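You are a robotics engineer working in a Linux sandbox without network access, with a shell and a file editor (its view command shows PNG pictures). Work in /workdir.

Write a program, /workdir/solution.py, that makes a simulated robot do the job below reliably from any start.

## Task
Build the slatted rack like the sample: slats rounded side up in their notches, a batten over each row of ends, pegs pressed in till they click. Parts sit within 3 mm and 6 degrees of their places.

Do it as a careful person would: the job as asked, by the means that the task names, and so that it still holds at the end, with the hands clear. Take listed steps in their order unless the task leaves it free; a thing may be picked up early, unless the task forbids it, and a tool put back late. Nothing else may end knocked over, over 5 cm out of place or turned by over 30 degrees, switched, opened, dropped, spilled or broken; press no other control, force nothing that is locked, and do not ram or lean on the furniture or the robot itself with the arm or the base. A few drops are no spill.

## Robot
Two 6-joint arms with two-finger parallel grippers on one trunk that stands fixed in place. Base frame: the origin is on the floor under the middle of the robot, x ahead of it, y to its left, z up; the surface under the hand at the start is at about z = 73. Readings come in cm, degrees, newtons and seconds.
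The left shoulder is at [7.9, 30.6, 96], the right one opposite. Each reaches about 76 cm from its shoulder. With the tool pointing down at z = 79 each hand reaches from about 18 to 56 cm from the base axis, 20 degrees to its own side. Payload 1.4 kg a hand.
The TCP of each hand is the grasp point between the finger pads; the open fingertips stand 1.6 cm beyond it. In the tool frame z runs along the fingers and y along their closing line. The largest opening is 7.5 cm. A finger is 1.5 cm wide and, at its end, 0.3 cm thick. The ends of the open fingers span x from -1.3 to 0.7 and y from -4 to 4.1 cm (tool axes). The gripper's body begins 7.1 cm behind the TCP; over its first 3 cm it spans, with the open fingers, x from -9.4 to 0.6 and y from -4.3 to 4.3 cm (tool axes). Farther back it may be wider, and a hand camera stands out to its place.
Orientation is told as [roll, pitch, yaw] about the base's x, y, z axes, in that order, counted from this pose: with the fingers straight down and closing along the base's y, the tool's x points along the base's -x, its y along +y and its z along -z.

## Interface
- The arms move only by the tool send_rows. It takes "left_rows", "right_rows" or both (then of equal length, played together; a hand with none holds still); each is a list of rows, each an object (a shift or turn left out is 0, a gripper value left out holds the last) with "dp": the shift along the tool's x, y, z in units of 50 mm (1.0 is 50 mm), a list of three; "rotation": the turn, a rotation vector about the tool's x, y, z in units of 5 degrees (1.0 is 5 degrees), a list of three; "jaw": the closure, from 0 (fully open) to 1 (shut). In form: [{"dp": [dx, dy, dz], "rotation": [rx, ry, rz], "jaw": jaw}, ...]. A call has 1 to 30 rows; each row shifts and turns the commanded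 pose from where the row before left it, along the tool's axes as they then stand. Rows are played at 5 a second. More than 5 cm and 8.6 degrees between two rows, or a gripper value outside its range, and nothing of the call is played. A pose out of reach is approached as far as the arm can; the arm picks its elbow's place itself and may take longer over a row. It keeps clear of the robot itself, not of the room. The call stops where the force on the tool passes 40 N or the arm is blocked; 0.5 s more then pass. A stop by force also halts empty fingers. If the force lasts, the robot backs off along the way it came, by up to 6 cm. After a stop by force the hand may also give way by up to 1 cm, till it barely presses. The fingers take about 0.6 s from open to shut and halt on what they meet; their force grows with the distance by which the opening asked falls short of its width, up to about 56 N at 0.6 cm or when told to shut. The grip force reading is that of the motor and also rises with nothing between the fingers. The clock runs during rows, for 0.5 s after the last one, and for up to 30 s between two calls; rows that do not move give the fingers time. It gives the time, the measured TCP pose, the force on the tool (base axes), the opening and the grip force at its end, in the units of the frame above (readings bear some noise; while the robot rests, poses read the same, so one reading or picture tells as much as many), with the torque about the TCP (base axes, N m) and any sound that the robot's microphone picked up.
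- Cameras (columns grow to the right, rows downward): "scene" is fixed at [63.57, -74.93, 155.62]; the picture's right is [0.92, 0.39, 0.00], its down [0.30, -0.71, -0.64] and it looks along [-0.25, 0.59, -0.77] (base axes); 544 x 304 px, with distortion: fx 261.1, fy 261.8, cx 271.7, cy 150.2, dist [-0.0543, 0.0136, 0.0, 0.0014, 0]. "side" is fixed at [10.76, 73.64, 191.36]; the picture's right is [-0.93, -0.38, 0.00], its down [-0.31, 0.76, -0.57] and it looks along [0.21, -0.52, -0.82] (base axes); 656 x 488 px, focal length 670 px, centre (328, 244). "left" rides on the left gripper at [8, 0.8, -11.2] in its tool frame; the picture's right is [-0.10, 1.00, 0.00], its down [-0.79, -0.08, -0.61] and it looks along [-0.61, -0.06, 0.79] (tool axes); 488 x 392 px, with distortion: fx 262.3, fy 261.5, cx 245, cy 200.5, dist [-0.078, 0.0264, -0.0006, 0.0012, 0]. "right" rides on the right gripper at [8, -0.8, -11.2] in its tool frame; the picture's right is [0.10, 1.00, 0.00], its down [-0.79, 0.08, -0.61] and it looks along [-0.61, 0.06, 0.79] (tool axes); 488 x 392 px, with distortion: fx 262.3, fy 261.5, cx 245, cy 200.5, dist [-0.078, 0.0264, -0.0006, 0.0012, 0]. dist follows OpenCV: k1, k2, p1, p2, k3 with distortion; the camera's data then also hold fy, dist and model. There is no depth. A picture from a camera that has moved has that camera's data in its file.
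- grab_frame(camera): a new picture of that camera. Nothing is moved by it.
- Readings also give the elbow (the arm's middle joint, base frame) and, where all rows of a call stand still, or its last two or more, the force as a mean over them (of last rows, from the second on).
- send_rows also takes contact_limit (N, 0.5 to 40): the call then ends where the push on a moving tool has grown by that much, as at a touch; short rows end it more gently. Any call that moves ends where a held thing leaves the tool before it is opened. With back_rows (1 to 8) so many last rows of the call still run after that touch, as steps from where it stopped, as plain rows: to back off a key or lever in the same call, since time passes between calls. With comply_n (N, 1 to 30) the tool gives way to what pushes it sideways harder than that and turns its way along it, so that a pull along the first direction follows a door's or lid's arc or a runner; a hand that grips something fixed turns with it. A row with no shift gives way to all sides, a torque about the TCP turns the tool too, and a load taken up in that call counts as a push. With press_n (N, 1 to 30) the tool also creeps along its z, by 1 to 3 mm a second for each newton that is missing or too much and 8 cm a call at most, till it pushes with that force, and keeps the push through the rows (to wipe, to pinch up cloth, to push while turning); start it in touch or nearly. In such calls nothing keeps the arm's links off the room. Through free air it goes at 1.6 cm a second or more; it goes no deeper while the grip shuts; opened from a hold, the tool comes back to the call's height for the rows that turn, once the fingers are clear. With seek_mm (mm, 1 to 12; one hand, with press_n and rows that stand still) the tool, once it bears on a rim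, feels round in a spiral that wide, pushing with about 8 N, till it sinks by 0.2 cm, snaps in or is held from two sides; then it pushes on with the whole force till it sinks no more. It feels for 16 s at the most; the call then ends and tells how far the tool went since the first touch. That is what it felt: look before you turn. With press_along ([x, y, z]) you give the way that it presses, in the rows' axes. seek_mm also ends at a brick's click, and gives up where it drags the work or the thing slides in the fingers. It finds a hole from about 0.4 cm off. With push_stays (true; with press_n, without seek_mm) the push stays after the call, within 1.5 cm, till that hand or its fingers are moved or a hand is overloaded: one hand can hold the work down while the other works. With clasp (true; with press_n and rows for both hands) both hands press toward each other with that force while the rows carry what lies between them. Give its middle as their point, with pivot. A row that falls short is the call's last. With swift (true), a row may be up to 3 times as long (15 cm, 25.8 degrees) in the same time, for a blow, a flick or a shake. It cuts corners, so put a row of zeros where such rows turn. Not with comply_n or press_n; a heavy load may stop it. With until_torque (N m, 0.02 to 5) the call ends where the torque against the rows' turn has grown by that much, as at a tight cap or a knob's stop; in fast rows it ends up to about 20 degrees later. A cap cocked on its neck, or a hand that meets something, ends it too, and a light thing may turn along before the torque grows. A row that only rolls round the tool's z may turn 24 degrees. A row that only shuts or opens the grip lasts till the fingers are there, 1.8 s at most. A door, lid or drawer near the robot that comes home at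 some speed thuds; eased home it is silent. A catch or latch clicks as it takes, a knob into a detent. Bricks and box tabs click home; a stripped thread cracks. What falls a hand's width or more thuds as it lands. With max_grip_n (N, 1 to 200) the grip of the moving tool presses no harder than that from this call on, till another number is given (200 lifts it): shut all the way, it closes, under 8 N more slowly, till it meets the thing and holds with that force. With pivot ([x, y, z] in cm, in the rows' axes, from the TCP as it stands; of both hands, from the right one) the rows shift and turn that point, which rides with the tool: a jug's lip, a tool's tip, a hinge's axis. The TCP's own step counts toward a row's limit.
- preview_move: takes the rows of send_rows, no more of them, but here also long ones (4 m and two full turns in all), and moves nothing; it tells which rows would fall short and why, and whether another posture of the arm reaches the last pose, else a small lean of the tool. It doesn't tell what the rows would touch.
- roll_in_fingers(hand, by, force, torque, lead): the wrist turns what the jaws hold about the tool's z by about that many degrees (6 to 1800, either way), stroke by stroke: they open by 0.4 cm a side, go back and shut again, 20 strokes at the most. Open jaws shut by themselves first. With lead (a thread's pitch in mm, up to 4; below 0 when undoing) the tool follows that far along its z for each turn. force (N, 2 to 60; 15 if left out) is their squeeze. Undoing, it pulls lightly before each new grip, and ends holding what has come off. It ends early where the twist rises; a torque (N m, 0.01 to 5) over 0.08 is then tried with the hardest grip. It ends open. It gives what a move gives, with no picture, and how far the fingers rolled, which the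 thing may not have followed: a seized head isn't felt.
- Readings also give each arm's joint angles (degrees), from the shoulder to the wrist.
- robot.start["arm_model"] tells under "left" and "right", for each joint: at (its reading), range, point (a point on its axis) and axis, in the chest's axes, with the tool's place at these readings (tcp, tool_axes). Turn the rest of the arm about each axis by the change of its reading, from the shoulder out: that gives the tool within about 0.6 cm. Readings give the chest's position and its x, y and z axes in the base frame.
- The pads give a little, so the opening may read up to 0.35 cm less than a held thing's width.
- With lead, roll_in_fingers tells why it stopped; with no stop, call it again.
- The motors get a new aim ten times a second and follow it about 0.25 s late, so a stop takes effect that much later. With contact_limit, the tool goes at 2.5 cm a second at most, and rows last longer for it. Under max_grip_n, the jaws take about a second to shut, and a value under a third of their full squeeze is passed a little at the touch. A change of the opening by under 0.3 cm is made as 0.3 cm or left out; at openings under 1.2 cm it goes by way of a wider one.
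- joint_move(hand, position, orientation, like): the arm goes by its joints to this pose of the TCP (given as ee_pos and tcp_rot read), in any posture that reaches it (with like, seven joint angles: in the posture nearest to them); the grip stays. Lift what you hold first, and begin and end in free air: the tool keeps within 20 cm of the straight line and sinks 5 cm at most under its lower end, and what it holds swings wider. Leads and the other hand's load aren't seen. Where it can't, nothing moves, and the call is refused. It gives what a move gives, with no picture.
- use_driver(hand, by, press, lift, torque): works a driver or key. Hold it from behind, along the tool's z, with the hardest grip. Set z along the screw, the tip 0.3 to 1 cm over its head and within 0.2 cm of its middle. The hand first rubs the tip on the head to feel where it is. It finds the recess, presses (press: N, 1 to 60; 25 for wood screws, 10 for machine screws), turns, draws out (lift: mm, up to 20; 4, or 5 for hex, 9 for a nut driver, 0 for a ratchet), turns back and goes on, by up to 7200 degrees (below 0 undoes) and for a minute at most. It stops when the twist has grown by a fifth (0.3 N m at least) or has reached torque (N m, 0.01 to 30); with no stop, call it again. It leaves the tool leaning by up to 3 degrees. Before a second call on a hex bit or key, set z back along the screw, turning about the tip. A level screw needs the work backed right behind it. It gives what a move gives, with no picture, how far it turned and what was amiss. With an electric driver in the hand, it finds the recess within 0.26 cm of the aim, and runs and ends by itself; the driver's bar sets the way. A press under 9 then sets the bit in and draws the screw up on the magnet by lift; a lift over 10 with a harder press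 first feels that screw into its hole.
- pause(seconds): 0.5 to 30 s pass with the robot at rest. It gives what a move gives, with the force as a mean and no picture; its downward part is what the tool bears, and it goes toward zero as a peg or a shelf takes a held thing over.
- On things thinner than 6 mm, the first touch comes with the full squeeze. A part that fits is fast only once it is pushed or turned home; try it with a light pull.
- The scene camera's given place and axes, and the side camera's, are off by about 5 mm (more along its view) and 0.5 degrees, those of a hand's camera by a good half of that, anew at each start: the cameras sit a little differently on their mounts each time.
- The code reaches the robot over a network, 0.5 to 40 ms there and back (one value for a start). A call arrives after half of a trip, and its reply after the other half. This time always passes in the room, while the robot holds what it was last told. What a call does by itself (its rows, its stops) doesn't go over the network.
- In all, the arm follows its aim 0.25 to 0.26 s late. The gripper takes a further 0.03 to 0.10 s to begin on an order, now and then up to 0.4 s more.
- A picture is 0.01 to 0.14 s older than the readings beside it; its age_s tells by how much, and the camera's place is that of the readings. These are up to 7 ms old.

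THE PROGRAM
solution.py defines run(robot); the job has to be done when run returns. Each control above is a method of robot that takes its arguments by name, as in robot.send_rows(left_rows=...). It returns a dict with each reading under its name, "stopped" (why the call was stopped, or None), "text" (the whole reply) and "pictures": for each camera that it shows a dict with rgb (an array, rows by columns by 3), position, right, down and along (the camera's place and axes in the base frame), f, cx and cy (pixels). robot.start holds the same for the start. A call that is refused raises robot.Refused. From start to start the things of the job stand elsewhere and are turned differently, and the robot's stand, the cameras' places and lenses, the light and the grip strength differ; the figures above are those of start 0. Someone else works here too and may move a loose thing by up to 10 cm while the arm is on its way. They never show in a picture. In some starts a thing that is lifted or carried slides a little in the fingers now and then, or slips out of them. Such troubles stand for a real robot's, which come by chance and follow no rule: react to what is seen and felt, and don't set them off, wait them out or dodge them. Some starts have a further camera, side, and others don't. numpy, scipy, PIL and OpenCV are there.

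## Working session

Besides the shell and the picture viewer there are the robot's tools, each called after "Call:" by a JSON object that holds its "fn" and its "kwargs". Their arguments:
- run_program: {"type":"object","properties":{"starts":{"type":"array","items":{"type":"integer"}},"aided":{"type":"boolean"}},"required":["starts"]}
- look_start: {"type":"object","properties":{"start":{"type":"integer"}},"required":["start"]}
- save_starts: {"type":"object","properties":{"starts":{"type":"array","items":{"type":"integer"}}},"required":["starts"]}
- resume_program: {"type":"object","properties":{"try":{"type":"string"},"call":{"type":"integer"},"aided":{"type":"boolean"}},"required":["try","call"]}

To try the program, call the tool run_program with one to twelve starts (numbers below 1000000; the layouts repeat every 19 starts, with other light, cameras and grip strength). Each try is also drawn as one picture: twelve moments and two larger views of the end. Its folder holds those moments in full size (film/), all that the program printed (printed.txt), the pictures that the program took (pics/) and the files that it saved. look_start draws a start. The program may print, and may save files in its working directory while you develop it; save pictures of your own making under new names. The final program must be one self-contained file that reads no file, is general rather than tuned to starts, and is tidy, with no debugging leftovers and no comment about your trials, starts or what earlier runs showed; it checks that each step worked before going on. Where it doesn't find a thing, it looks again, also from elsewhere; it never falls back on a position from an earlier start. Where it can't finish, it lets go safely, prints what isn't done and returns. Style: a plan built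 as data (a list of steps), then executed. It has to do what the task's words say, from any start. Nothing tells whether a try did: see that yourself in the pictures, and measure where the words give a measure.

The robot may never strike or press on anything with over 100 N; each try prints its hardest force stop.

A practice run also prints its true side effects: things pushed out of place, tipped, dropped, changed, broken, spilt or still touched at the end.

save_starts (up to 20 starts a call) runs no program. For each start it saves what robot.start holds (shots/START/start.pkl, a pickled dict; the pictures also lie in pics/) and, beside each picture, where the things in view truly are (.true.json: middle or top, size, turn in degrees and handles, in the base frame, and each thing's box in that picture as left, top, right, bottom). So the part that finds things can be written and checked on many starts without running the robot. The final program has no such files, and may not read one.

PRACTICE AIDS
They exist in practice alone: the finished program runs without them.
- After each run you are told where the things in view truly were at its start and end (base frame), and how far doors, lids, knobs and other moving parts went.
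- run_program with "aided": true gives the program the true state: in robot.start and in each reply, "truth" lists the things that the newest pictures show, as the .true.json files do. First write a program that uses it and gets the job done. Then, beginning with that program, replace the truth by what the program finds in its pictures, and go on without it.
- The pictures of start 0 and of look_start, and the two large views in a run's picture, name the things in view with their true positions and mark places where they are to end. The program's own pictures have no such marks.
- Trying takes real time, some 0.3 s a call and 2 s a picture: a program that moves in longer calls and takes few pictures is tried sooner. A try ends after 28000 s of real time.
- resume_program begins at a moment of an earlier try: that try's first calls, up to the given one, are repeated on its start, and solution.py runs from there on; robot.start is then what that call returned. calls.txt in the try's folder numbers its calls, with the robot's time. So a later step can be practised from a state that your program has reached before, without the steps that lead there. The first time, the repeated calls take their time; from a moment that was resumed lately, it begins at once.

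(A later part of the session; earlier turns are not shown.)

```bash
cd /workdir && cat src/c_vision.py
```

```text
# ---------------------------------------------------------------- seeing

GAMMA, LUMA, DRAWING_ERROR = 2.2, np.float32([0.3, 0.59, 0.11]), 0.07
OPPONENT = np.array([[0.33, 0.45, 0.22], [1.3, -1.3, 0], [0.65, 0.65, -1.3]])
TABLE_HUE = OPPONENT[1:] @ TABLE_COLOUR
PALE_TINT = np.float32([1.14, 1, 0.62])


def camera_pose(picture):
    axes = np.c_[picture["right"], picture["down"], picture["along"]]
    return pose(squared_up(axes), picture["position"])


def hues(colours):
    return np.log(colours) @ OPPONENT[1:].T


def balanced(rgb):
    """A picture without its colour cast, and with the hue that glare bleaches out of pale wood."""
    sparse = rgb[::4, ::4]
    grey = (norm(hues(sparse) - TABLE_HUE, axis=2) < 0.35) & (abs(sparse[..., 1] - 155) < 85)
    cast = np.median(hues(sparse[grey]), axis=0) - TABLE_HUE if grey.any() else np.zeros(2)
    neutral = rgb / np.exp(np.linalg.solve(OPPONENT, np.r_[0, cast])).astype(np.float32)
    bleached = ((rgb[..., :2].min(2, keepdims=True) - 222) / 20).clip(0, 1)
    return neutral + bleached * (neutral[..., 1:2] * PALE_TINT - neutral)


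class View:
    """A picture with its lens and the pose that it was taken from."""

    def __init__(self, picture, where):
        self.pose = where
        rgb = picture["rgb"].astype(np.float32) + 4
        layers = np.dstack([balanced(rgb), (rgb @ LUMA) ** GAMMA])
        self.layers = cv2.GaussianBlur(layers, (0, 0), 0.6)
        self.image = self.layers[..., :3]
        self.focal = np.array([picture["f"], picture.get("fy", picture["f"])])
        self.middle = np.array([picture["cx"], picture["cy"]])
        self.lens = np.array(picture.get("dist", np.zeros(5)), float)
        self.hidden = self.cover([])

    def cover(self, solids):
        """A mask of the picture's rim and of what these solids (in camera axes) cover."""
        mask = np.ones(self.image.shape[:2], np.uint8)
        mask[1:-1, 1:-1] = 0
        for corners in solids:
            if corners[:, 2].max() > 3:
                cv2.fillConvexPoly(mask, cv2.convexHull(self.pixels(corners).astype(np.int32)), 1)
        return cv2.dilate(mask, np.ones((5, 5), np.uint8))

    def pixels(self, points):
        x, y = (points[:, :2] / np.maximum(points[:, 2:], 0.5)).T
        k1, k2, p1, p2, k3 = self.lens
        r2 = x * x + y * y
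        gain = 1 + np.polyval([k3, k2, k1, 0], np.minimum(r2, 3))
        return self.middle + self.focal * np.c_[x * gain + 2 * p1 * x * y + p2 * (r2 + 2 * x * x),
                                                y * gain + 2 * p2 * x * y + p1 * (r2 + 2 * y * y)]

    def rays(self, pixels):
        """World directions through these pixels, one unit deep along the camera's axis."""
        flat = cv2.undistortPoints(((pixels - self.middle) / self.focal)[:, None], np.eye(3),
                                   self.lens)[:, 0]
        return np.c_[flat, np.ones(len(flat))] @ self.pose[:3, :3].T + 1e-9

    def shows(self, points):
        """Which of these points (in camera axes) are in the clear part of the picture."""
        column, row = np.clip(self.pixels(points), 0, np.array(self.hidden.shape[::-1]) - 1).T
        ahead = (points[:, 2] > 3) & (norm(points[:, :2], axis=1) < 1.5 * points[:, 2])
        return ahead & (self.hidden[row.astype(int), column.astype(int)] == 0)

    def sample(self, pixels):
        return cv2.remap(self.layers, pixels.astype(np.float32), None, cv2.INTER_LINEAR,
                         borderMode=cv2.BORDER_REPLICATE)


def paint(things, origin, rays):
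    """The depth and the (logarithmic) colour expected along each ray."""
    depth, colour = np.full(len(rays), np.inf), np.tile(TABLE_COLOUR, (len(rays), 1))
    for thing in things:
        rotation = thing.pose[:3, :3]
        reach, normal, hollow = thing.shape.cast((origin - thing.centre) @ rotation, rays @ rotation)
        shade = np.log(0.55 + 0.6 * (normal @ rotation[2]).clip(0, 0.75))
        own = np.where(hollow[:, None], HOLE_COLOUR, thing.shape.colour + shade[:, None])
        colour[reach < depth] = own[reach < depth]
        depth = np.minimum(depth, reach)
    return depth, colour


def image_edges(view, thing, index):
    """Where these edge points of a thing fall in a view, and the direction across each edge."""
    seen_from = inverse(view.pose) @ thing.pose
    points = thing.shape.points[index]
    pixels = view.pixels(apply(seen_from, points))
    along = view.pixels(apply(seen_from, points + 0.02 * thing.shape.tangents[index])) - pixels
    length = norm(along, axis=1) + 1e-9
    return pixels, np.c_[-along[:, 1], along[:, 0]] / length[:, None], length / 0.02


def expected_edges(view, thing, scene):
    """The edge points of a thing that should show in a view, with the colour step at each
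    and the side (-1, 1, or 0 for both) on which the thing's own hue lies."""
    points = apply(inverse(view.pose) @ thing.pose, thing.shape.points)
    index = np.flatnonzero(view.shows(points))
    if not len(index):
        return index, None, None
    pixels, across, scale = image_edges(view, thing, index)
    probes = pixels + np.array([-2.0, -0.05, 0.05, 2.0])[:, None, None] * across
    depth, colour = paint(scene, view.pose[:3, 3], view.rays(probes.reshape(-1, 2)))
    depth, colour = depth.reshape(4, -1), colour.reshape(4, -1, 3)
    step = (colour[3] - colour[0]) @ OPPONENT.T
    tints = norm(np.diff(colour, axis=0) @ OPPONENT[1:].T, axis=2)
    light = np.exp(GAMMA * colour @ LUMA)
    jumps = abs(np.diff(light, axis=0)) / light.max(0)
    new_hue = norm(step[:, 1:], axis=1) > 0.12
    rounded = new_hue & (tints[1] > 0.1) & thing.kind.endswith(("slat", "peg"))
    alone = rounded | (jumps[0] + jumps[2] < np.maximum(jumps[1], 0.3))
    alone &= tints[0] + tints[2] < tints[1] + 0.35
    plain = (new_hue & (tints[1] > 0.1)) | ((jumps[1] > 0.45) & (new_hue | (abs(step[:, 0]) > 0.2)))
    plain &= new_hue | (thing.kind != "peg")
    in_front = points[index, 2] - depth[1:3].min(0) < np.where(rounded, 1.5, 0.25)
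    keep = plain & alone & in_front & (scale > 2)
    own = norm((colour - thing.shape.colour) @ OPPONENT[1:].T, axis=2) < 0.01
    step *= np.where(new_hue[:, None], (0.3, 1, 1), (1, 0, 0))
    return index[keep], step[keep], (new_hue * (1.0 * own[3] - own[0]))[keep]


def summit(curves, weights):
    """The place (in samples, with its fraction) and height of each curve's best local peak."""
    before, here, after = curves[:, :-2], curves[:, 1:-1], curves[:, 2:]
    heights = here * (here >= before) * (here >= after)
    rows, best = np.arange(len(curves)), (heights * weights[..., 1:-1]).argmax(1)
    fraction = (before - after) / np.minimum(before - 2 * here + after, -1e-9) / 2
    return best + 1 + fraction[rows, best].clip(-1, 1), (heights * (weights[..., 1:-1] > 0))[rows, best]


def find_edges(view, thing, pixels, across, steps, sides, reach):
    """How far across each expected edge the picture has such a step; nan where it has none.

    Colour picks the edge; brightness, which is sharper, places it wherever it changes too.
    """
    offsets = np.arange(-reach - 2, reach + 2.01, 0.5)
    line = pixels[:, None] + offsets[:, None] * across[:, None]
    along = np.c_[across[:, 1], -across[:, 0]][:, None]
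    profile = sum(view.sample(line + k * along) for k in (-1, 0, 1)) / 3
    slope, offsets = profile[:, 2:] - profile[:, :-2], offsets[1:-1]
    level = cv2.blur(profile[:, 1:-1], (9, 1), borderType=cv2.BORDER_REPLICATE)
    sought = steps / norm(steps, axis=1, keepdims=True) @ OPPONENT
    match = (slope[..., :3] / level[..., :3] * sought[:, None]).sum(2)
    weights = np.exp(-0.6 * (offsets / reach) ** 2)
    if thing.kind == "fingertips":
        match = abs(match)
    else:
        strange = norm(hues(profile[..., :3]) - OPPONENT[1:] @ thing.shape.colour, axis=2)
        match = np.maximum(match, 0.6 * (strange[:, :-2] - strange[:, 2:]) * sides[:, None])
        inner = np.where(sides[:, None] > 0, np.roll(strange, -4, 1), np.roll(strange, 4, 1))[:, 1:-1]
        weights = weights * (0.3 + np.exp(-(inner / 0.3) ** 2))
    place, height = summit(match, weights)
    polarity = np.where(steps[:, 1:].any(1)[:, None], np.sign(slope[..., 3]), np.sign(steps[:, :1]))
    contrast = slope[..., 3] * polarity / level[np.arange(len(place)), place.astype(int), 3:]
    apart = abs(np.arange(len(offsets)) - place[:, None])
    sharp_place, sharpness = summit(contrast, np.maximum(1 - (apart / 4.5) ** 2, 0.1 * (apart < 10)))
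    sharp = sharpness > np.where(abs(sharp_place - place) < 4.5, 0.1, 1)
    found = offsets[0] + np.where(sharp, sharp_place, place) / 2
    return np.where(height > 0.02, found, np.nan)


def measure_edges(lead, expected, reach):
    """How far the expected edges are off, and how they move when the leading part does."""
    slopes, offsets = [], []
    for view, part, index, steps, sides in expected:
        pixels, across, _ = image_edges(view, part, index)
        distance = apply(inverse(view.pose) @ part.pose, part.shape.points[index])[:, 2]
        blur = np.maximum(1, DRAWING_ERROR * view.focal[0] / distance)
        offsets.append(find_edges(view, part, pixels, across, steps, sides, reach) / blur)
        points = apply(inverse(lead.pose) @ part.pose, part.shape.points[index])
        moved = [view.pixels(apply(inverse(view.pose) @ lead.pose @ twist(1e-4 * e), points))
                 for e in np.eye(6)]
        slopes.append((((np.array(moved) - pixels) * across).sum(2) / blur).T / 1e-4)
    return np.vstack(slopes), np.concatenate(offsets)


def fit(views, thing, others, doubt, reach, riders=()):
    """Moves a thing, with riders on it, till its edges lie on those found within reach pixels.

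    doubt tells how far it may be off along (cm) and about (degrees) its own axes. The score is
    the share of the expected edges that is found, in the direction where that share is least.
    """
    guess, prior = thing.pose, np.diag((np.array(doubt) * np.repeat([1, np.pi / 180], 3)) ** -2.0)
    parts = [Thing(part.kind, part.pose) for part in (thing, *riders)]
    thing, seats = parts[0], [inverse(guess) @ rider.pose for rider in riders]
    for turn_number, reach in enumerate([r for r in (20, 14, 10, 7, 4) if r <= reach] + [3, 2]):
        if turn_number % 3 == 0 or reach == 2:
            expected = [(view, part, *expected_edges(view, part, [*parts, *others]))
                        for view in views for part in parts]
            expected = [entry for entry in expected if len(entry[2])]
        if sum(len(entry[2]) for entry in expected) < 12:
            return Thing(thing.kind, guess)
        slopes, offsets = measure_edges(thing, expected, reach)
        found, offsets = np.isfinite(offsets), np.nan_to_num(offsets)
        so_far, step = untwist(inverse(guess) @ thing.pose), np.zeros(6)
        for width in np.geomspace(0.5 * reach, max(0.5, 0.12 * reach), 5):
            weighted = slopes.T * (found / (1 + ((offsets - slopes @ step) / width) ** 2))
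            step = np.linalg.solve(weighted @ slopes + prior, weighted @ offsets - prior @ so_far)
        thing.pose = thing.pose @ twist(step)
        for rider, seat in zip(parts[1:], seats):
            rider.pose = thing.pose @ seat
    agreeing = slopes[found & (abs(offsets - slopes @ step) < 0.9)]
    thing.certainty = agreeing.T @ agreeing
    shares = np.linalg.solve(slopes.T @ slopes + prior, thing.certainty + prior)
    thing.score = min(np.linalg.eigvals(shares).real.min(), len(agreeing) / len(slopes))
    return thing


def presence(view, thing, others):
    """The share of a thing that has its own hue in a view rather than that of what lies behind."""
    middle = np.mean(thing.shape.solids[0], axis=0)
    points = apply(inverse(view.pose) @ thing.pose, middle + 0.6 * (thing.shape.points - middle))
    pixels = view.pixels(np.vstack([points[view.shows(points)], points[:1]]))
    own, behind = (paint(scene, view.pose[:3, 3], view.rays(pixels))[1] @ OPPONENT[1:].T
                   for scene in ([thing, *others], others))
    seen = hues(view.sample(pixels[:, None])[:, 0, :3])
    votes = norm(seen - own, axis=1) < norm(seen - behind, axis=1)
    votes = votes[norm(own - behind, axis=1) > 0.25]
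    return (votes.sum() + 2) / (len(votes) + 4)


def best_of(things, enough=np.inf):
    """The first thing with a score that is enough, or else the one with the highest."""
    best = None
    for thing in things:
        if best is None or thing.score > best.score:
            best = thing
        if best.score > enough:
            break
    return best


def likeness(view, kind):
    """For each pixel: from 1 for the colour of this kind of part to -1 for another."""
    hue, wanted = hues(view.image) - TABLE_HUE, OPPONENT[1:] @ SHAPES[kind].colour - TABLE_HUE
    amount = hue @ wanted / (wanted @ wanted)
    aside = abs(hue @ (wanted[1], -wanted[0])) / (wanted @ wanted) / np.maximum(amount, 0.7)
    like = ((amount - 0.35) / 0.25).clip(0, 1) * ((0.6 - aside) / 0.2).clip(0, 1)
    if kind in ("pale slat", "peg"):
        red = view.image[..., 0]
        glint = red / cv2.morphologyEx(red, cv2.MORPH_OPEN, np.ones((19, 19))) * (red > 200)
        like = np.maximum(like, ((glint - 1.15) / 0.15).clip(0, 1) * (hue[..., 0] > -0.15))
    return 2 * like - 1


def floor_grid(region, cell, height):
    xs, ys = (np.arange(low, high, cell) for low, high in region)
    return np.stack(np.meshgrid(xs, ys, [height], indexing="ij"), -1)[:, :, 0]


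def chart(view, values, grid, others):
    """Per-pixel values laid out on a grid of points; 0 where these are hidden or out of view."""
    seen_from = inverse(view.pose)
    taken = [apply(seen_from @ thing.pose, solid) for thing in others for solid in thing.shape.solids]
    values = (values * (view.hidden + view.cover(taken) == 0)).astype(np.float32)
    points = apply(seen_from, grid.reshape(-1, 3))
    pixels = view.pixels(points).astype(np.float32).reshape(*grid.shape[:2], 2)
    return cv2.remap(values, pixels, None, cv2.INTER_LINEAR) * view.shows(points).reshape(grid.shape[:2])


def stencil(kind, yaw, cell):
    """A kind's outline from above, as weights that are positive in it and negative around it."""
    half = int((norm(SHAPES[kind].corners[:, :2], axis=1).max() + 1.2) / cell)
    inside = np.zeros((2 * half + 1, 2 * half + 1), np.uint8)
    for solid in SHAPES[kind].solids:
        outline = (apply(turn("z", yaw), solid)[:, 1::-1] / cell + half) * 16
        cv2.fillConvexPoly(inside, cv2.convexHull(outline.astype(np.int32)), 1, shift=4)
    distance = cv2.distanceTransform(1 - inside, cv2.DIST_L2, 3) * cell
    around = (distance > 0.2) & (distance < 1.1)
    return ((inside / inside.sum() - around / around.sum()) / 2).astype(np.float32)


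def spot(views, kind, others, height, region, most):
    """Likely places of a kind of part within region (xs, ys), as (x, y, yaw, likelihood)."""
    cell, yaws = {"frame": (0.5, range(-45, 46, 3)), "batten": (0.4, range(-90, 90, 2)),
                  "peg": (0.2, range(0, 360, 15))}.get(kind, (0.3, range(-90, 90, 3)))
    grid = floor_grid(region, cell, height)
    votes = np.array([chart(view, likeness(view, kind), grid, others) for view in views])
    weights = [(30 / norm(grid - view.pose[:3, 3], axis=2)) ** 6 for view in views] * (votes != 0)
    votes = ((votes * weights).sum(0) / (weights.sum(0) + 1e-9)).astype(np.float32)
    scores = np.array([cv2.filter2D(votes, -1, stencil(kind, yaw, cell), borderType=0) for yaw in yaws])
    best, places = scores.max(0), []
    while len(places) < most and best.max() > 0.3:
        i, j = np.unravel_index(best.argmax(), best.shape)
        x, y, yaw = *grid[i, j, :2], yaws[scores[:, i, j].argmax()]
        places.append((x, y, yaw, best[i, j]))
        local = apply(inverse(shift(x, y) @ turn("z", yaw)), grid)
        best[(abs(local) < abs(SHAPES[kind].corners).max(0) + (1.0, 0.6, np.inf)).all(2)] = 0
    return places
```

```bash
cd /workdir && cat src/d_arm.py
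```

```text
# ---------------------------------------------------------------- the arms

JOINTS = [0, 1, 3, 4, 5, 6]      # of the seven angles in a reading, those that move


class Chain:
    """The kinematics of one arm, as its motors tell them."""

    def __init__(self, model, chest):
        self.home = np.radians(model["at"])[JOINTS]
        self.limits = np.radians(model["range"])[JOINTS].T
        self.points = apply(chest, np.array(model["point"])[JOINTS])
        axes = np.array(model["axis"])[JOINTS] @ chest[:3, :3].T
        self.axes = axes / norm(axes, axis=1, keepdims=True)
        self.tool = chest @ pose(squared_up(np.array(model["tool_axes"]).T), model["tcp"])
        self.screws = np.zeros((6, 4, 4))
        for screw, point, axis in zip(self.screws, self.points, self.axes):
            screw[:3, :3], screw[:3, 3] = np.cross(np.eye(3), axis), np.cross(point, axis)

    def links(self, q):
        angle = (q - self.home)[:, None, None]
        steps = np.eye(4) + np.sin(angle) * self.screws
        steps += (1 - np.cos(angle)) * (self.screws @ self.screws)
        return np.array(list(itertools.accumulate(steps, np.matmul)))

    def forward(self, q):
        return self.links(q)[-1] @ self.tool

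    def jacobian(self, q):
        """The tool's pose and how it shifts and turns with each joint."""
        links = self.links(q)
        tool = links[-1] @ self.tool
        axes = (links[:, :3, :3] @ self.axes[:, :, None])[..., 0]
        points = (links[:, :3, :3] @ self.points[:, :, None])[..., 0] + links[:, :3, 3]
        return tool, np.vstack([np.cross(axes, tool[:3, 3] - points).T, axes.T])

    def solve(self, target, q):
        """The joint angles for a pose, sought from q, and by how much they miss it."""
        weight = np.array([1, 1, 1, 15, 15, 15])
        for _ in range(30):
            tool, jacobian = self.jacobian(q)
            rotation = cv2.Rodrigues(target[:3, :3] @ tool[:3, :3].T)[0][:, 0]
            error = np.r_[target[:3, 3] - tool[:3, 3], rotation] * weight
            jacobian = jacobian * weight[:, None]
            step = np.linalg.solve(jacobian.T @ jacobian + 0.3 * np.eye(6), jacobian.T @ error)
            last, q = q, np.clip(q + step * min(1, 0.4 / (abs(step).max() + 1e-12)), *self.limits)
            if abs(q - last).max() < 2e-5:
                break
        return q, norm(error)


class Errors:
    """How the true joints and camera differ from the readings: learnt from pictures."""

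    DOUBT = np.r_[np.radians([0.6, 0.6, 0.6, 2, 2, 3]),      # joint offsets
                  0.3, 0.3, 0.3, np.radians([0.4] * 3),      # camera mount
                  np.radians([0.05, 0.08, 0.3, 0.1])]        # give of three joints, play of the first
    USUAL = np.r_[np.zeros(12), np.radians([0.06, 0.06, 0.35, -0.15])]

    def __init__(self, chain, mount):
        self.chain, self.given_mount, self.values = chain, mount, self.USUAL

    def weight_torques(self, q):
        links = self.chain.links(q)
        points = (links[:, :3, :3] @ self.chain.points[:, :, None])[..., 0] + links[:, :3, 3]
        axis = links[1, :3, :3] @ self.chain.axes[1]
        hand = apply(links[-1] @ self.chain.tool, (-3, 0, -8))
        centres = np.array([points[1] + points[2], points[2] + points[3], points[3] + hand]) / 2
        centres, weights = np.vstack([centres, hand]), np.array([14, 10, 8, 9]) / 100
        lever = np.cross((0, 0, -1), axis)
        signs = self.chain.axes[1:4] @ self.chain.axes[1]
        return signs * [weights[i:] @ (centres[i:] - points[i + 1]) @ lever for i in range(3)]

    def joint_errors(self, q, drive, values):
        errors = values[:6].copy()
        errors[1:4] += values[12:15] * self.weight_torques(q)
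        errors[0] += values[15] * drive
        return errors

    def tool(self, q, drive=0.0, values=None):
        values = self.values if values is None else values
        return self.chain.forward(q + self.joint_errors(q, drive, values))

    def mount(self, values=None):
        return self.given_mount @ twist((self.values if values is None else values)[6:12])


FRICTION = np.radians([0.25, 0.75, 0.55, 0.42, 0.42, 0.38])
STIFFNESS = np.array([8000, 8000, 8000, 1000, 1000, 1000])       # N cm per radian
MOST_BEND = np.array([0.14, 0.165, 0.11, 0.125])                 # more counts as a blocked arm
WRIST_BEND, MOST_SLANT = 0.08, 0.3                               # radians; N per N
BRISK, EASY, SLOW = 1.0, 0.5, 0.12


def within(tolerance, one, other, points):
    """Whether the points of a body agree between two poses, to a tolerance for each axis."""
    return norm((apply(one, points) - apply(other, points)) / tolerance, axis=1).max() < 1


class Arm:
    """One arm: its readings (q), its commanded joint angles (aim) and what it holds (load)."""

    def __init__(self, robot, side):
        start = robot.start
        self.robot, self.side, self.sign = robot, side, 1 if side == "left" else -1
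        chest = pose(squared_up(np.array(start["chest axes"]).T), start["chest position"])
        self.chain = Chain(start["arm_model"][side], chest)
        self.parking = hand_pose((29, 36 * self.sign, 99), lean=8)
        self.q, self.drive, self.clicked = self.chain.home, 0.0, False
        self.read(start)
        picture = robot.grab_frame(camera=side)["pictures"][side]
        mount = inverse(self.chain.forward(self.q)) @ camera_pose(picture)
        self.errors = Errors(self.chain, mount)
        self.aim, self.lead = None, np.array([-FRICTION, FRICTION])
        self.load, self.origin, self.tried = None, None, []

    def read(self, reply):
        angles = Rotation.from_euler("xyz", reply[f"{self.side}_tcp_rot"], degrees=True)
        self.note_tool(pose(angles.as_matrix(), reply[f"{self.side}_ee_pos"]) @ FINGERS_DOWN,
                       np.radians(reply[f"{self.side}_joint angles"])[JOINTS])
        self.opening, self.reply = reply[f"{self.side}_opening"], reply
        self.clicked |= bool(re.search("heard:.*(snap|click)", reply["text"]))

    def note_tool(self, tool, angles):
        """Refines the joint angles by the tool's reading, and follows the first joint's play."""
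        last, self.q = self.q, self.chain.solve(tool, angles)[0]
        self.drive = np.clip(self.drive + (self.q[0] - last[0]) / -Errors.USUAL[15], -1, 1)

    @property
    def tool(self):
        return self.errors.tool(self.q, self.drive)

    def joints_for(self, target):
        """The readings at which the tool is truly at a pose, or None if it is out of reach."""
        offset = apply(target, (-4.4, 0, -16.6)) - self.chain.points[0]
        bearing = np.arctan2(offset[1], offset[0])
        ahead = target @ FINGERS_DOWN
        roll = (bearing - np.arctan2(-ahead[0, 1], ahead[1, 1]) + np.pi) % (2 * np.pi) - np.pi
        if norm(offset[:2]) > 62 or abs(roll) > 2.4:
            return None
        guess = np.array([-self.sign * bearing, 0.5, 1.6, 0.8, np.pi / 2, -self.sign * roll])
        q, miss = self.chain.solve(target, guess)
        q = q - self.errors.joint_errors(q, 0, self.errors.values)
        return q if miss < 0.02 and self.slack(q) > 0 else None

    def slack(self, q):
        """How many degrees the joints are from their limits and the elbow from being straight."""
        (low, high), both = self.chain.limits, np.array([q, q + self.errors.values[:6]])
        return np.degrees(min((both - low).min(), (high - both).min(), (q[2] - 0.27) / 2)) - 3

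    def send(self, rows, **options):
        self.read(self.robot.send_rows(**{f"{self.side}_rows": rows}, **options))
        if self.reply["stopped"] or re.search("out of reach|short", self.reply["text"]):
            self.aim = None
            raise Setback(self.reply["stopped"] or f"the {self.side} arm fell short")

    def play(self, aims, pace, opening=None, rows_per_call=30):
        """Takes the command through these joint angles, easing into and out of each."""
        rows, limits = [], np.array([4, 0.14]) * pace
        for last, aim in zip([self.aim, *aims], aims):
            for count in itertools.count(1):
                shares = (1 - np.cos(np.linspace(0, np.pi, count + 1))) / 2
                poses = [self.chain.forward(last + (aim - last) * share) for share in shares]
                steps = np.array([untwist(inverse(a) @ b) for a, b in zip(poses, poses[1:])])
                if (norm(steps.reshape(-1, 2, 3), axis=2) < limits).all():
                    break
            rows += [{"dp": list(s[:3] / 5), "rotation": list(np.degrees(s[3:]) / 5)} for s in steps]
        if opening is not None:
            rows[0]["jaw"] = 1 - opening / FULL_OPENING
        self.aim = aims[-1]
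        for i in range(0, len(rows), rows_per_call):
            self.send(rows[i:i + rows_per_call])

    def reach(self, goals, pace, opening=None, touching=False):
        """Leads the joints to these goals in turn, commanding them beyond by what friction holds.

        What they then still lack teaches the lead for next time, unless the hand touches a thing.
        """
        play = self.errors.values[15] * np.eye(6)[0]
        aims, last, drive = [], self.q, self.drive
        for goal in goals:
            way = np.clip((goal - last - play * drive) / 0.001, -1, 1)
            drive += abs(way[0]) * (np.sign(way[0]) - drive)
            lead = self.lead.mean(0) + way * (self.lead[1] - self.lead[0]) / 2
            aims += [last + lead, goal - play * drive + lead]
            last = goal - play * drive
        self.play(aims, pace, opening)
        if abs(last - self.q).max() > (0.2 if touching else 0.08):
            self.aim = None
            raise Setback(f"the {self.side} arm is held back")
        if not touching:
            lack = np.clip(last - self.q, -0.01, 0.01)
            self.lead += lack * (0.45 + 0.15 * np.array([-way, way]))

    def move(self, targets, pace=SLOW, **options):
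        """Moves the tool through poses that lie a few centimetres apart at the most."""
        goals = [self.joints_for(target) for target in targets]
        if any(goal is None for goal in goals):
            raise Setback(f"the {self.side} arm does not reach")
        self.reach(goals, pace, **options)

    def settle(self, target, points, tolerance):
        """Moves on to a pose till these points (in tool axes) read within the tolerance."""
        for _ in range(4):
            if not within(tolerance, self.tool, target, points):
                self.move([target])

    def bend(self, q, point, force):
        """By how much the soft joints must be overdriven to push down with a point of the tool.

        Where the wrist is too weak for that, the push slants a little along the hand.
        """
        tool, jacobian = self.chain.jacobian(q)
        moves = jacobian[:3] + np.cross(jacobian[3:].T, tool[:3, :3] @ point).T
        out = np.cross(jacobian[3:, 1], (0, 0, 1)) @ moves / STIFFNESS
        down = -force * moves[2] / STIFFNESS
        slant = (np.clip(down[3], -WRIST_BEND, WRIST_BEND) - down[3]) / out[3]
        return down + out * np.clip(slant, -MOST_SLANT * force, MOST_SLANT * force)

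    def strength(self, q, point):
        """The hardest push in a posture that does not count as a blocked arm."""
        return next(force for force in range(32, 0, -1)
                    if (abs(self.bend(q, point, force)[:4]) < MOST_BEND).all())

    def push(self, point, force):
        bend = self.bend(self.q, point, force)
        aim = self.q + self.lead.mean(0) + np.tanh(bend / FRICTION) * FRICTION + bend
        self.play([aim], 0.2, rows_per_call=3)

    def grip(self, opening, **options):
        still = {"dp": [0, 0, 0]}
        self.send([{**still, "jaw": 1 - opening / FULL_OPENING}, still, still], **options)

    def go_by_joints(self, tool):
        """Moves through free air to a pose as it reads, after which the command is known."""
        angles = Rotation.from_matrix((tool @ FINGERS_DOWN)[:3, :3]).as_euler("xyz", degrees=True)
        self.read(self.robot.joint_move(hand=self.side, position=list(tool[:3, 3]),
                                        orientation=list(angles),
                                        like=self.reply[f"{self.side}_joint angles"]))
        self.aim = self.chain.solve(tool, self.q)[0]

    def back_off(self, height):
        """Rises into free air and takes up the command anew, as after a stop."""
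        rise = int(height - self.tool[2, 3])
        if rise > 0:
            rows = [{"dp": list(self.tool[2, :3] / 5)}] * rise
            self.read(self.robot.send_rows(**{f"{self.side}_rows": rows}))
        bending = max(0, 0.8 - self.q[2]) * np.array([0, -0.5, 1, -0.5, 0, 0])
        try:
            self.go_by_joints(self.chain.forward(self.q + bending))
        except self.robot.Refused:
            self.go_by_joints(self.parking)

    def look(self):
        picture = self.robot.grab_frame(camera=self.side)["pictures"][self.side]
        self.note_tool(camera_pose(picture) @ inverse(self.errors.given_mount), self.q)
        return Sight(self, picture)


class Sight(View):
    """A hand camera's view, with the readings that it was taken at."""

    def __init__(self, arm, picture):
        super().__init__(picture, None)
        self.arm, self.q, self.drive, self.opening = arm, arm.q, arm.drive, arm.opening
        self.place()

    def place(self):
        self.tool, mount = self.arm.errors.tool(self.q, self.drive), self.arm.errors.mount()
        self.pose = self.tool @ mount
        hand = finger_solids(self.opening, FINGER) + [PALM]
        self.hidden = self.cover([apply(inverse(mount), solid) for solid in hand])
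```

```bash
cd /workdir && cat src/e_bench.py
```

```text
# ---------------------------------------------------------------- the bench

class Place:
    """Where a part belongs, in the frame's axes."""

    def __init__(self, name, kind, where, rests_on=()):
        self.name, self.kind, self.pose, self.rests_on = name, kind, where, rests_on


SLAT_PLACES = [Place(f"slat {i + 1} from the right", kind, shift(0, y, NOTCH_FLOOR))
               for i, (kind, y) in enumerate(zip(PATTERN, NOTCH_Y))]
ROWS, SIDES = {"far": HOLE_X, "near": -HOLE_X}, {"right": -HOLE_Y, "left": HOLE_Y}
BATTEN_PLACES = [Place(f"{row} batten", "batten", shift(x, 0, FRAME_TOP) @ turn("z", 90), SLAT_PLACES)
                 for row, x in ROWS.items()]
PEG_PLACES = [Place(f"{row} {side} peg", "peg",
                    shift(x, y, FRAME_TOP + BATTEN_TOP + PEG_HEAD) @ turn("y", 90), [batten])
              for batten, (row, x) in zip(BATTEN_PLACES, ROWS.items()) for side, y in SIDES.items()]
PLACES = SLAT_PLACES + BATTEN_PLACES + PEG_PLACES

TABLE_GUESS, WORK_AREA, CHART_CELL, CLUTTER_HEIGHT = 73.0, ((12, 85), (-70, 70)), 0.5, 4.0
FRAME_BARS = [((x, -17.6, 0), (x + 2.8, 17.6, FRAME_TOP)) for x in (-10, 7.2)]
FRAME_BARS += [((-10, y, 0), (10, y + 2.55, FRAME_TOP)) for y in (-17.6, 15.05)]
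SAMPLE = [((x, -21, 0), (35, 21, top)) for x, top in ((11.5, 7), (15, 13), (19, 25))]


def skin(low, high, gap=1.6):
    """Points all over the faces of a box."""
    points = box(*(np.linspace(a, b, int((b - a) / gap) + 2) for a, b in zip(low, high)))
    return points[(np.isclose(points, low) | np.isclose(points, high)).any(1)]


HAND_BODY = np.vstack([skin((-9.4, -4.4, -13), (0.6, 4.4, -7)), skin((-9, -3.5, -27), (0, 3.5, -13), 4),
                       skin((7, -2.2, -13.1), (9.8, 2.2, -10.3)), skin((1, -1, -13), (6, 1, -11))])
ONE_FINGER = Shape(finger_solids(0, FINGER)[:len(FINGER) - 1], (1, 1, 1), gap=0.6)


def finger_points(opening):
    points = np.vstack([ONE_FINGER.points, ONE_FINGER.corners]) + (0, opening / 2, 0)
    return np.vstack([points, points * (1, -1, 1)])


def cells(points):
    """The indices of these points in the charts of the work area."""
    low, high = np.transpose(WORK_AREA)
    return tuple(((points[:, :2].clip(low, high - 1) - low) / CHART_CELL).round().astype(int).T)


class Room:
    """The obstacles on the bench as they stand now, but for those that are meant to be touched."""

    def __init__(self, bench, without=()):
        boxes = [(bench.frame.pose, *bounds) for bounds in FRAME_BARS]
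        boxes += [(bench.site, *bounds) for bounds in SAMPLE]
        boxes += [(thing.pose, thing.shape.corners.min(0), thing.shape.corners.max(0))
                  for thing in bench.things(without) if thing.kind != "frame"]
        poses, lows, highs = map(np.array, zip(*boxes))
        self.inverses = np.array([inverse(where) for where in poses])
        self.middles, self.halves = (highs + lows)[:, None] / 2, (highs - lows)[:, None] / 2
        self.table, self.clutter = bench.table, bench.clutter

    def solid_gap(self, points):
        """How far the nearest of these points is from a known thing."""
        local = points @ self.inverses[:, :3, :3].transpose(0, 2, 1) + self.inverses[:, None, :3, 3]
        beyond = abs(local - self.middles) - self.halves
        return (norm(beyond.clip(0), axis=2) + beyond.max(2).clip(None, 0)).min()

    def clutter_gap(self, points):
        """How far the nearest of these points is from what may be some other thing."""
        over = points[:, 2] - self.table - CLUTTER_HEIGHT
        return np.maximum(self.clutter[cells(points)], over).min()

    def gap(self, tool, opening, load=None):
        """The clearance of a hand with what it holds."""
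        points = [HAND_BODY, finger_points(opening)]
        if load:
            points.append(apply(load.pose, load.shape.points[::4]))
        points = apply(tool, np.vstack(points))
        return min(self.solid_gap(points), self.clutter_gap(points), points[:, 2].min() - self.table)


class Bench:
    """All that is known of the work: the frame, the parts built into it and the loose ones."""

    def __init__(self, robot):
        self.arms = [Arm(robot, "right"), Arm(robot, "left")]
        self.frame, self.built, self.loose, self.clicked = None, {}, [], set()
        self.table, self.site, self.outline, self.drawn = TABLE_GUESS, None, None, 0.0
        self.clutter = np.full(floor_grid(WORK_AREA, CHART_CELL, 0).shape[:2], np.inf)
        self.mirages = []

    def things(self, without=()):
        built = [Thing(place.kind, self.frame.pose @ where)
                 for place, where in self.built.items() if place not in without]
        return [thing for thing in (self.frame, *built, *self.loose) if thing and thing not in without]

    def level_frame(self):
        """Forgets the tilt that the frame seemed to have from the last hand pose."""
        self.frame.pose = self.lying("frame", *self.frame.centre[:2], heading(self.frame.pose)).pose

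    def lying(self, kind, x, y, yaw):
        """A thing of this kind as it would lie on the table."""
        rest = shift(z=0.96) @ turn("y", 6) if kind == "peg" else np.eye(4)
        return Thing(kind, shift(x, y, self.table) @ turn("z", yaw) @ rest)


# ---------------------------------------------------------------- getting about

MARGIN = 1.5


def route(room, arm, start, end, opening, detours=5):
    """Joint angles that lead from start to end, with detours over whatever is in the way."""
    def gap(q):
        return room.gap(arm.errors.tool(q), opening, arm.load)

    path = np.linspace(start, end, 3 + int(abs(end - start).max() / 0.04))
    gaps = np.array([gap(q) for q in path])
    if gaps.min() > min(MARGIN, gaps[0], gaps[-1]) - 0.3:
        return [end]
    tool = arm.errors.tool(path[gaps.argmin()])
    inward = np.r_[arm.chain.points[0, :2] - tool[:2, 3], 0]
    for length, share in itertools.product((2, 4, 6, 9, 12, 16, 20) if detours else (), (0, 0.5, 1)):
        via = arm.joints_for(shift(*length * (share * inward / norm(inward) + (0, 0, 1))) @ tool)
        if via is not None and gap(via) > MARGIN + 1:
            return (route(room, arm, start, via, opening, detours - 1)
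                    + route(room, arm, via, end, opening, detours - 1))
    raise Setback(f"no free way for the {arm.side} arm")


def travel(bench, arm, target, opening=None):
    """Takes an arm to a pose in free air, after parking the other one."""
    for other in bench.arms:
        if other is not arm and norm(other.tool[:3, 3] - other.parking[:3, 3]) > 8:
            way = route(Room(bench), other, other.q, other.joints_for(other.parking), other.opening)
            other.reach(way, BRISK)
    goal = arm.joints_for(target)
    if goal is None:
        raise Setback(f"the {arm.side} arm does not reach")
    way = route(Room(bench), arm, arm.q, goal, max(arm.opening, opening or 0))
    arm.reach(way, EASY if arm.load else BRISK, opening)


# ---------------------------------------------------------------- taking stock

LOOKOUTS = [[((27, 42, 95), 10, 3), ((42, 46, 97), 10, 12), ((54, 33, 96), 0, 28),
             ((40, 14, 97), -10, 12), ((27, 13, 95), -10, 3)],
            [((25, 52, 96), 35, 8), ((52, 50, 96), -10, 28), ((40, 30, 100), 0, 15),
             ((36, 2, 98), -30, 15), ((24, 22, 94), -25, 0)]]
GAUGING = [((-12, 8, 13), 0, 15), ((-10, 14, 10), -25, 45), ((-8, 16, 13), -70, 15),
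           ((-9, 20, 16), -35, 8)]
FIT_FLOOR = np.r_[[0.03] * 3, np.radians([0.12] * 3)]
SURE = 0.72


def sided(arm, position, yaw, lean):
    """A pose that is given for the left hand, mirrored for the right one."""
    return hand_pose(np.multiply(position, (1, arm.sign, 1)), yaw * arm.sign, lean)


def look_around(bench, lookouts):
    sights = []
    for arm in bench.arms:
        for lookout in lookouts:
            arm.reach([arm.joints_for(sided(arm, *lookout))], BRISK, opening=0)
            sights.append(arm.look())
        arm.reach([arm.joints_for(arm.parking)], BRISK)
    return sights


def weigh(sight, seen, floor):
    """A sighting for the calibration: the thing's pose in camera axes and the weights of it."""
    spread = np.linalg.inv(seen.certainty + 1e-6 * np.eye(6)) + np.diag(floor ** 2)
    return sight, seen.kind, inverse(sight.pose) @ seen.pose, np.linalg.cholesky(np.linalg.inv(spread)).T


def calibrate(bench, sightings):
    """Finds the errors of the arms, and the frame's pose, with which all sightings agree."""
    start = shift(*bench.frame.centre[:2], TABLE_GUESS) @ turn("z", heading(bench.frame.pose))

    def unpack(x):
        values = Errors.USUAL + x[4:].reshape(2, -1) * Errors.DOUBT
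        return dict(zip(bench.arms, values)), start @ twist([*x[:3], 0, 0, x[3]])

    def misfit(x):
        values, frame = unpack(x)
        parts = [x[2:3], x[4:]]
        for sight, kind, seen, weights in sightings:
            errors, own = sight.arm.errors, values[sight.arm]
            thing = inverse(errors.tool(sight.q, sight.drive, own)) @ frame if kind == "frame" else np.eye(4)
            parts.append(weights @ untwist(inverse(errors.mount(own) @ seen) @ thing))
        return np.concatenate(parts)

    guess = [(arm.errors.values - Errors.USUAL) / Errors.DOUBT for arm in bench.arms]
    best = least_squares(misfit, np.r_[np.zeros(4), np.ravel(guess)], loss="soft_l1", f_scale=2.5, max_nfev=8)
    values, bench.frame.pose = unpack(best.x)
    bench.table = bench.frame.centre[2]
    for arm in bench.arms:
        arm.errors.values = values[arm]


def held_things(sight):
    load = sight.arm.load
    return [Thing(load.kind, sight.tool @ load.pose)] if load else []


def fit_frame(bench, sight, guess, doubt, reach, riding=()):
    """Fits the frame from a guess of its pose, together with the parts at the riding places."""
    parts = {place: Thing(place.kind, guess @ where) for place, where in bench.built.items()}
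    riders = [parts.pop(place) for place in riding if place in parts]
    others = [*parts.values(), *bench.loose, *held_things(sight)]
    return fit([sight], Thing("frame", guess), others, doubt, reach, riders)


def seek_frame(bench, sight, doubt):
    """The frame as one sight shows it: where it was, or else wherever its colour is."""
    spots = spot([sight], "frame", [], bench.table + 2.5, ((30, 75), (-30, 30)), 1)
    guesses = [bench.frame] * bool(bench.frame) + [bench.lying("frame", *s[:3]) for s in spots]
    fits = (fit_frame(bench, sight, guess.pose, doubt * np.repeat([1, 3], 3), 14 * doubt + 4)
            for guess in guesses)
    return best_of(fits, 0.6) or Thing("frame", np.eye(4))


def find_frame(bench, sights, doubt, least):
    """Looks for the frame in each sight by itself; gives the sights with what they show."""
    found = [(sight, seek_frame(bench, sight, doubt)) for sight in sights]
    found = [(sight, seen) for sight, seen in found if seen.score > least]
    if not found:
        raise Setback("the frame is not to be seen")
    bench.frame = Thing("frame", best_of(seen for _, seen in found).pose)
    return found


def anchored(bench, sights):
    """Finds the frame anew; gives the sights that show it, placed so that they agree on it."""
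    found = find_frame(bench, sights, 0.4, 0.25)
    bench.level_frame()
    found = [(sight, seen) for sight, seen in found if norm(seen.centre - bench.frame.centre) < 1]
    for sight, seen in found:
        sight.pose = bench.frame.pose @ inverse(seen.pose) @ sight.pose
    return [sight for sight, _ in found]


def gauge_arms(bench, sights):
    """Calibrates both arms from these sights and from close looks at the frame and the fingers."""
    sightings = [weigh(sight, seen, FIT_FLOOR) for sight, seen in find_frame(bench, sights, 1, 0.5)]
    calibrate(bench, sightings)
    for arm, near_frame in itertools.product(bench.arms, GAUGING):
        bench.site = bench.frame.pose
        target = shift(*bench.frame.centre) @ sided(arm, *near_frame)
        q = arm.joints_for(target)
        if q is None or arm.slack(q) < 6 or Room(bench).gap(target, FULL_OPENING) < 3:
            continue
        travel(bench, arm, target, FULL_OPENING)
        sight = arm.look()
        frame = seek_frame(bench, sight, 1)
        sight.hidden = sight.cover([])
        tips = fit([sight], Thing("fingertips", sight.tool), [], np.repeat([0.3, 0.4], 3), 14)
        sightings += [weigh(sight, seen, FIT_FLOOR * looseness)
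                      for seen, looseness in ((frame, 1), (tips, 2)) if seen.score > 0.5]
        calibrate(bench, sightings)
    for arm in bench.arms:
        if sum(sight.arm is arm and kind == "frame" for sight, kind, *_ in sightings) < 3:
            raise Setback(f"the {arm.side} camera sees too little of the frame")


def best_sights(sights, thing):
    """The two sights that should show a thing best."""
    def merit(sight):
        corners = apply(inverse(sight.pose) @ thing.pose, thing.shape.corners)
        return sight.shows(corners).mean() ** 3 / norm(corners.mean(0))

    return sorted(sights, key=merit)[-2:]


def best_fit(sights, thing, others, doubt, reach):
    """A thing as it is fitted in the better of its two best sights, if it has its hue there."""
    fits = []
    for sight in best_sights(sights, thing):
        fits.append(fit([sight], thing, others, doubt, reach))
        fits[-1].score *= min(1, 2 * presence(sight, fits[-1], others))
    return best_of(fits)


def lying_doubt(kind, slip):
    """How far a thing on the table may be from where it is thought to be."""
    return slip, slip, 0.3, 0.7, 6 if kind == "peg" else 0.7, 10 * slip


def likely_poses(bench, place):
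    """The poses in which a part may be found at its place, the likeliest first."""
    poses = [bench.built[place]] if place in bench.built else []
    if place.kind == "peg":
        return poses + [shift(z=height) @ place.pose for height in (0, 0.6, 1.2, 1.7)]
    poses.append(place.pose)
    if place.kind == "batten":
        for angle, sign, end in itertools.product((3.5, 7, 10.5, 14), (1, -1), (-HOLE_Y, HOLE_Y)):
            poses.append(place.pose @ shift(end) @ turn("z", sign * angle) @ shift(-end))
    return poses


def see_built(bench, sights, place, doubt, reach, least=0.3):
    """Notes how a part lies at its place; tells whether it was seen there."""
    others = bench.things([place]) + held_things(sights[0])
    guesses = (Thing(place.kind, bench.frame.pose @ where) for where in likely_poses(bench, place))
    seen = best_of((best_fit(sights, guess, others, doubt, reach) for guess in guesses), 0.65)
    note("built", name=place.name, score=seen.score, known=place in bench.built)
    if seen.score > least:
        bench.built[place] = inverse(bench.frame.pose) @ seen.pose
    return seen.score > least


def list_built_parts(bench, sights):
    """Checks the parts that were built in, and looks for others that have come to their places."""
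    for place in PLACES:
        if place in bench.built or all(below in bench.built for below in place.rests_on):
            doubt, reach = (0.15, 0.15, 0.15, 1, 0.5, 0.5), 4
            if place.kind == "batten":
                doubt, reach = (0.4, 0.4, 0.03, 0.1, 0.1, 1.5), 10
            least = 0.3 if place in bench.built else 0.55
            if place not in bench.clicked and not see_built(bench, sights, place, doubt, reach, least):
                bench.built.pop(place, None)


def chart_colour(bench, sights):
    """Where the work area shows something coloured that is not a known part."""
    grid = floor_grid(WORK_AREA, CHART_CELL, bench.table + 1.5)
    tints = [norm(hues(sight.image) - TABLE_HUE, axis=2) - 0.45 for sight in sights]
    charts = np.array([chart(*pair, grid, bench.things()) for pair in zip(sights, tints)])
    return ((charts > 0).sum(0) > 2 * (charts < 0).sum(0)).astype(np.uint8)


def chart_clutter(bench, sights):
    """Maps how far each spot of the table is outside of the things that are no parts."""
    coloured = cv2.morphologyEx(chart_colour(bench, sights), cv2.MORPH_OPEN, np.ones((4, 4)))
    inside, outside = (cv2.distanceTransform(m, cv2.DIST_L2, 3) for m in (coloured, 1 - coloured))
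    bench.clutter = (outside - inside) * CHART_CELL


def list_loose_parts(bench, sights):
    """Lists as many things of each kind as are still wanted, scored by how sure they are."""
    crowded = cv2.blur(chart_colour(bench, sights).astype(np.float32), (15, 15))
    for kind in ("batten", "green slat", "pale slat", "peg"):
        wanted = sum(place.kind == kind and place not in bench.built for place in PLACES)
        spots = spot(sights, kind, bench.things(), bench.table + 0.8, WORK_AREA, 2 * wanted + 1)
        found = []
        for x, y, yaw, likelihood in spots * bool(wanted):
            guess = bench.lying(kind, x, y, yaw)
            behind, aside, _ = apply(inverse(bench.site), guess.centre)
            if crowded[cells(guess.centre[None])] > 0.8 or (behind > 11.5 and abs(aside) < 21):
                continue
            seen = best_fit(sights, guess, bench.things(), lying_doubt(kind, 1), 7)
            note("spotted", kind=kind, x=x, y=y, yaw=yaw, likelihood=likelihood, score=seen.score)
            misled = sum(old.kind == kind and norm(old.centre - seen.centre) < 2 for old in bench.mirages)
            seen.score = likelihood * (0.5 + seen.score) * 0.75 ** misled
            found += [seen] * int(seen.score > 0.4)
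        bench.loose += sorted(found, key=lambda thing: -thing.score)[:wanted]


def take_stock(bench):
    """Looks the table over, from other places too if need be, till all parts are surely found."""
    sights = []
    for lookouts in LOOKOUTS:
        sights += look_around(bench, lookouts)
        bench.loose = []
        if bench.outline is None:
            gauge_arms(bench, sights)
        for sight in sights:
            sight.place()
        list_built_parts(bench, anchored(bench, sights))
        list_loose_parts(bench, sights)
        chart_clutter(bench, sights)
        sure = [thing for thing in bench.loose if thing.score > SURE]
        if bench.outline is None:
            corners = np.vstack([apply(t.pose, t.shape.corners) for t in (bench.frame, *sure)])
            bench.outline = ConvexHull(corners[:, :2]).equations
        if len(sure) + len(bench.built) == len(PLACES):
            return
```

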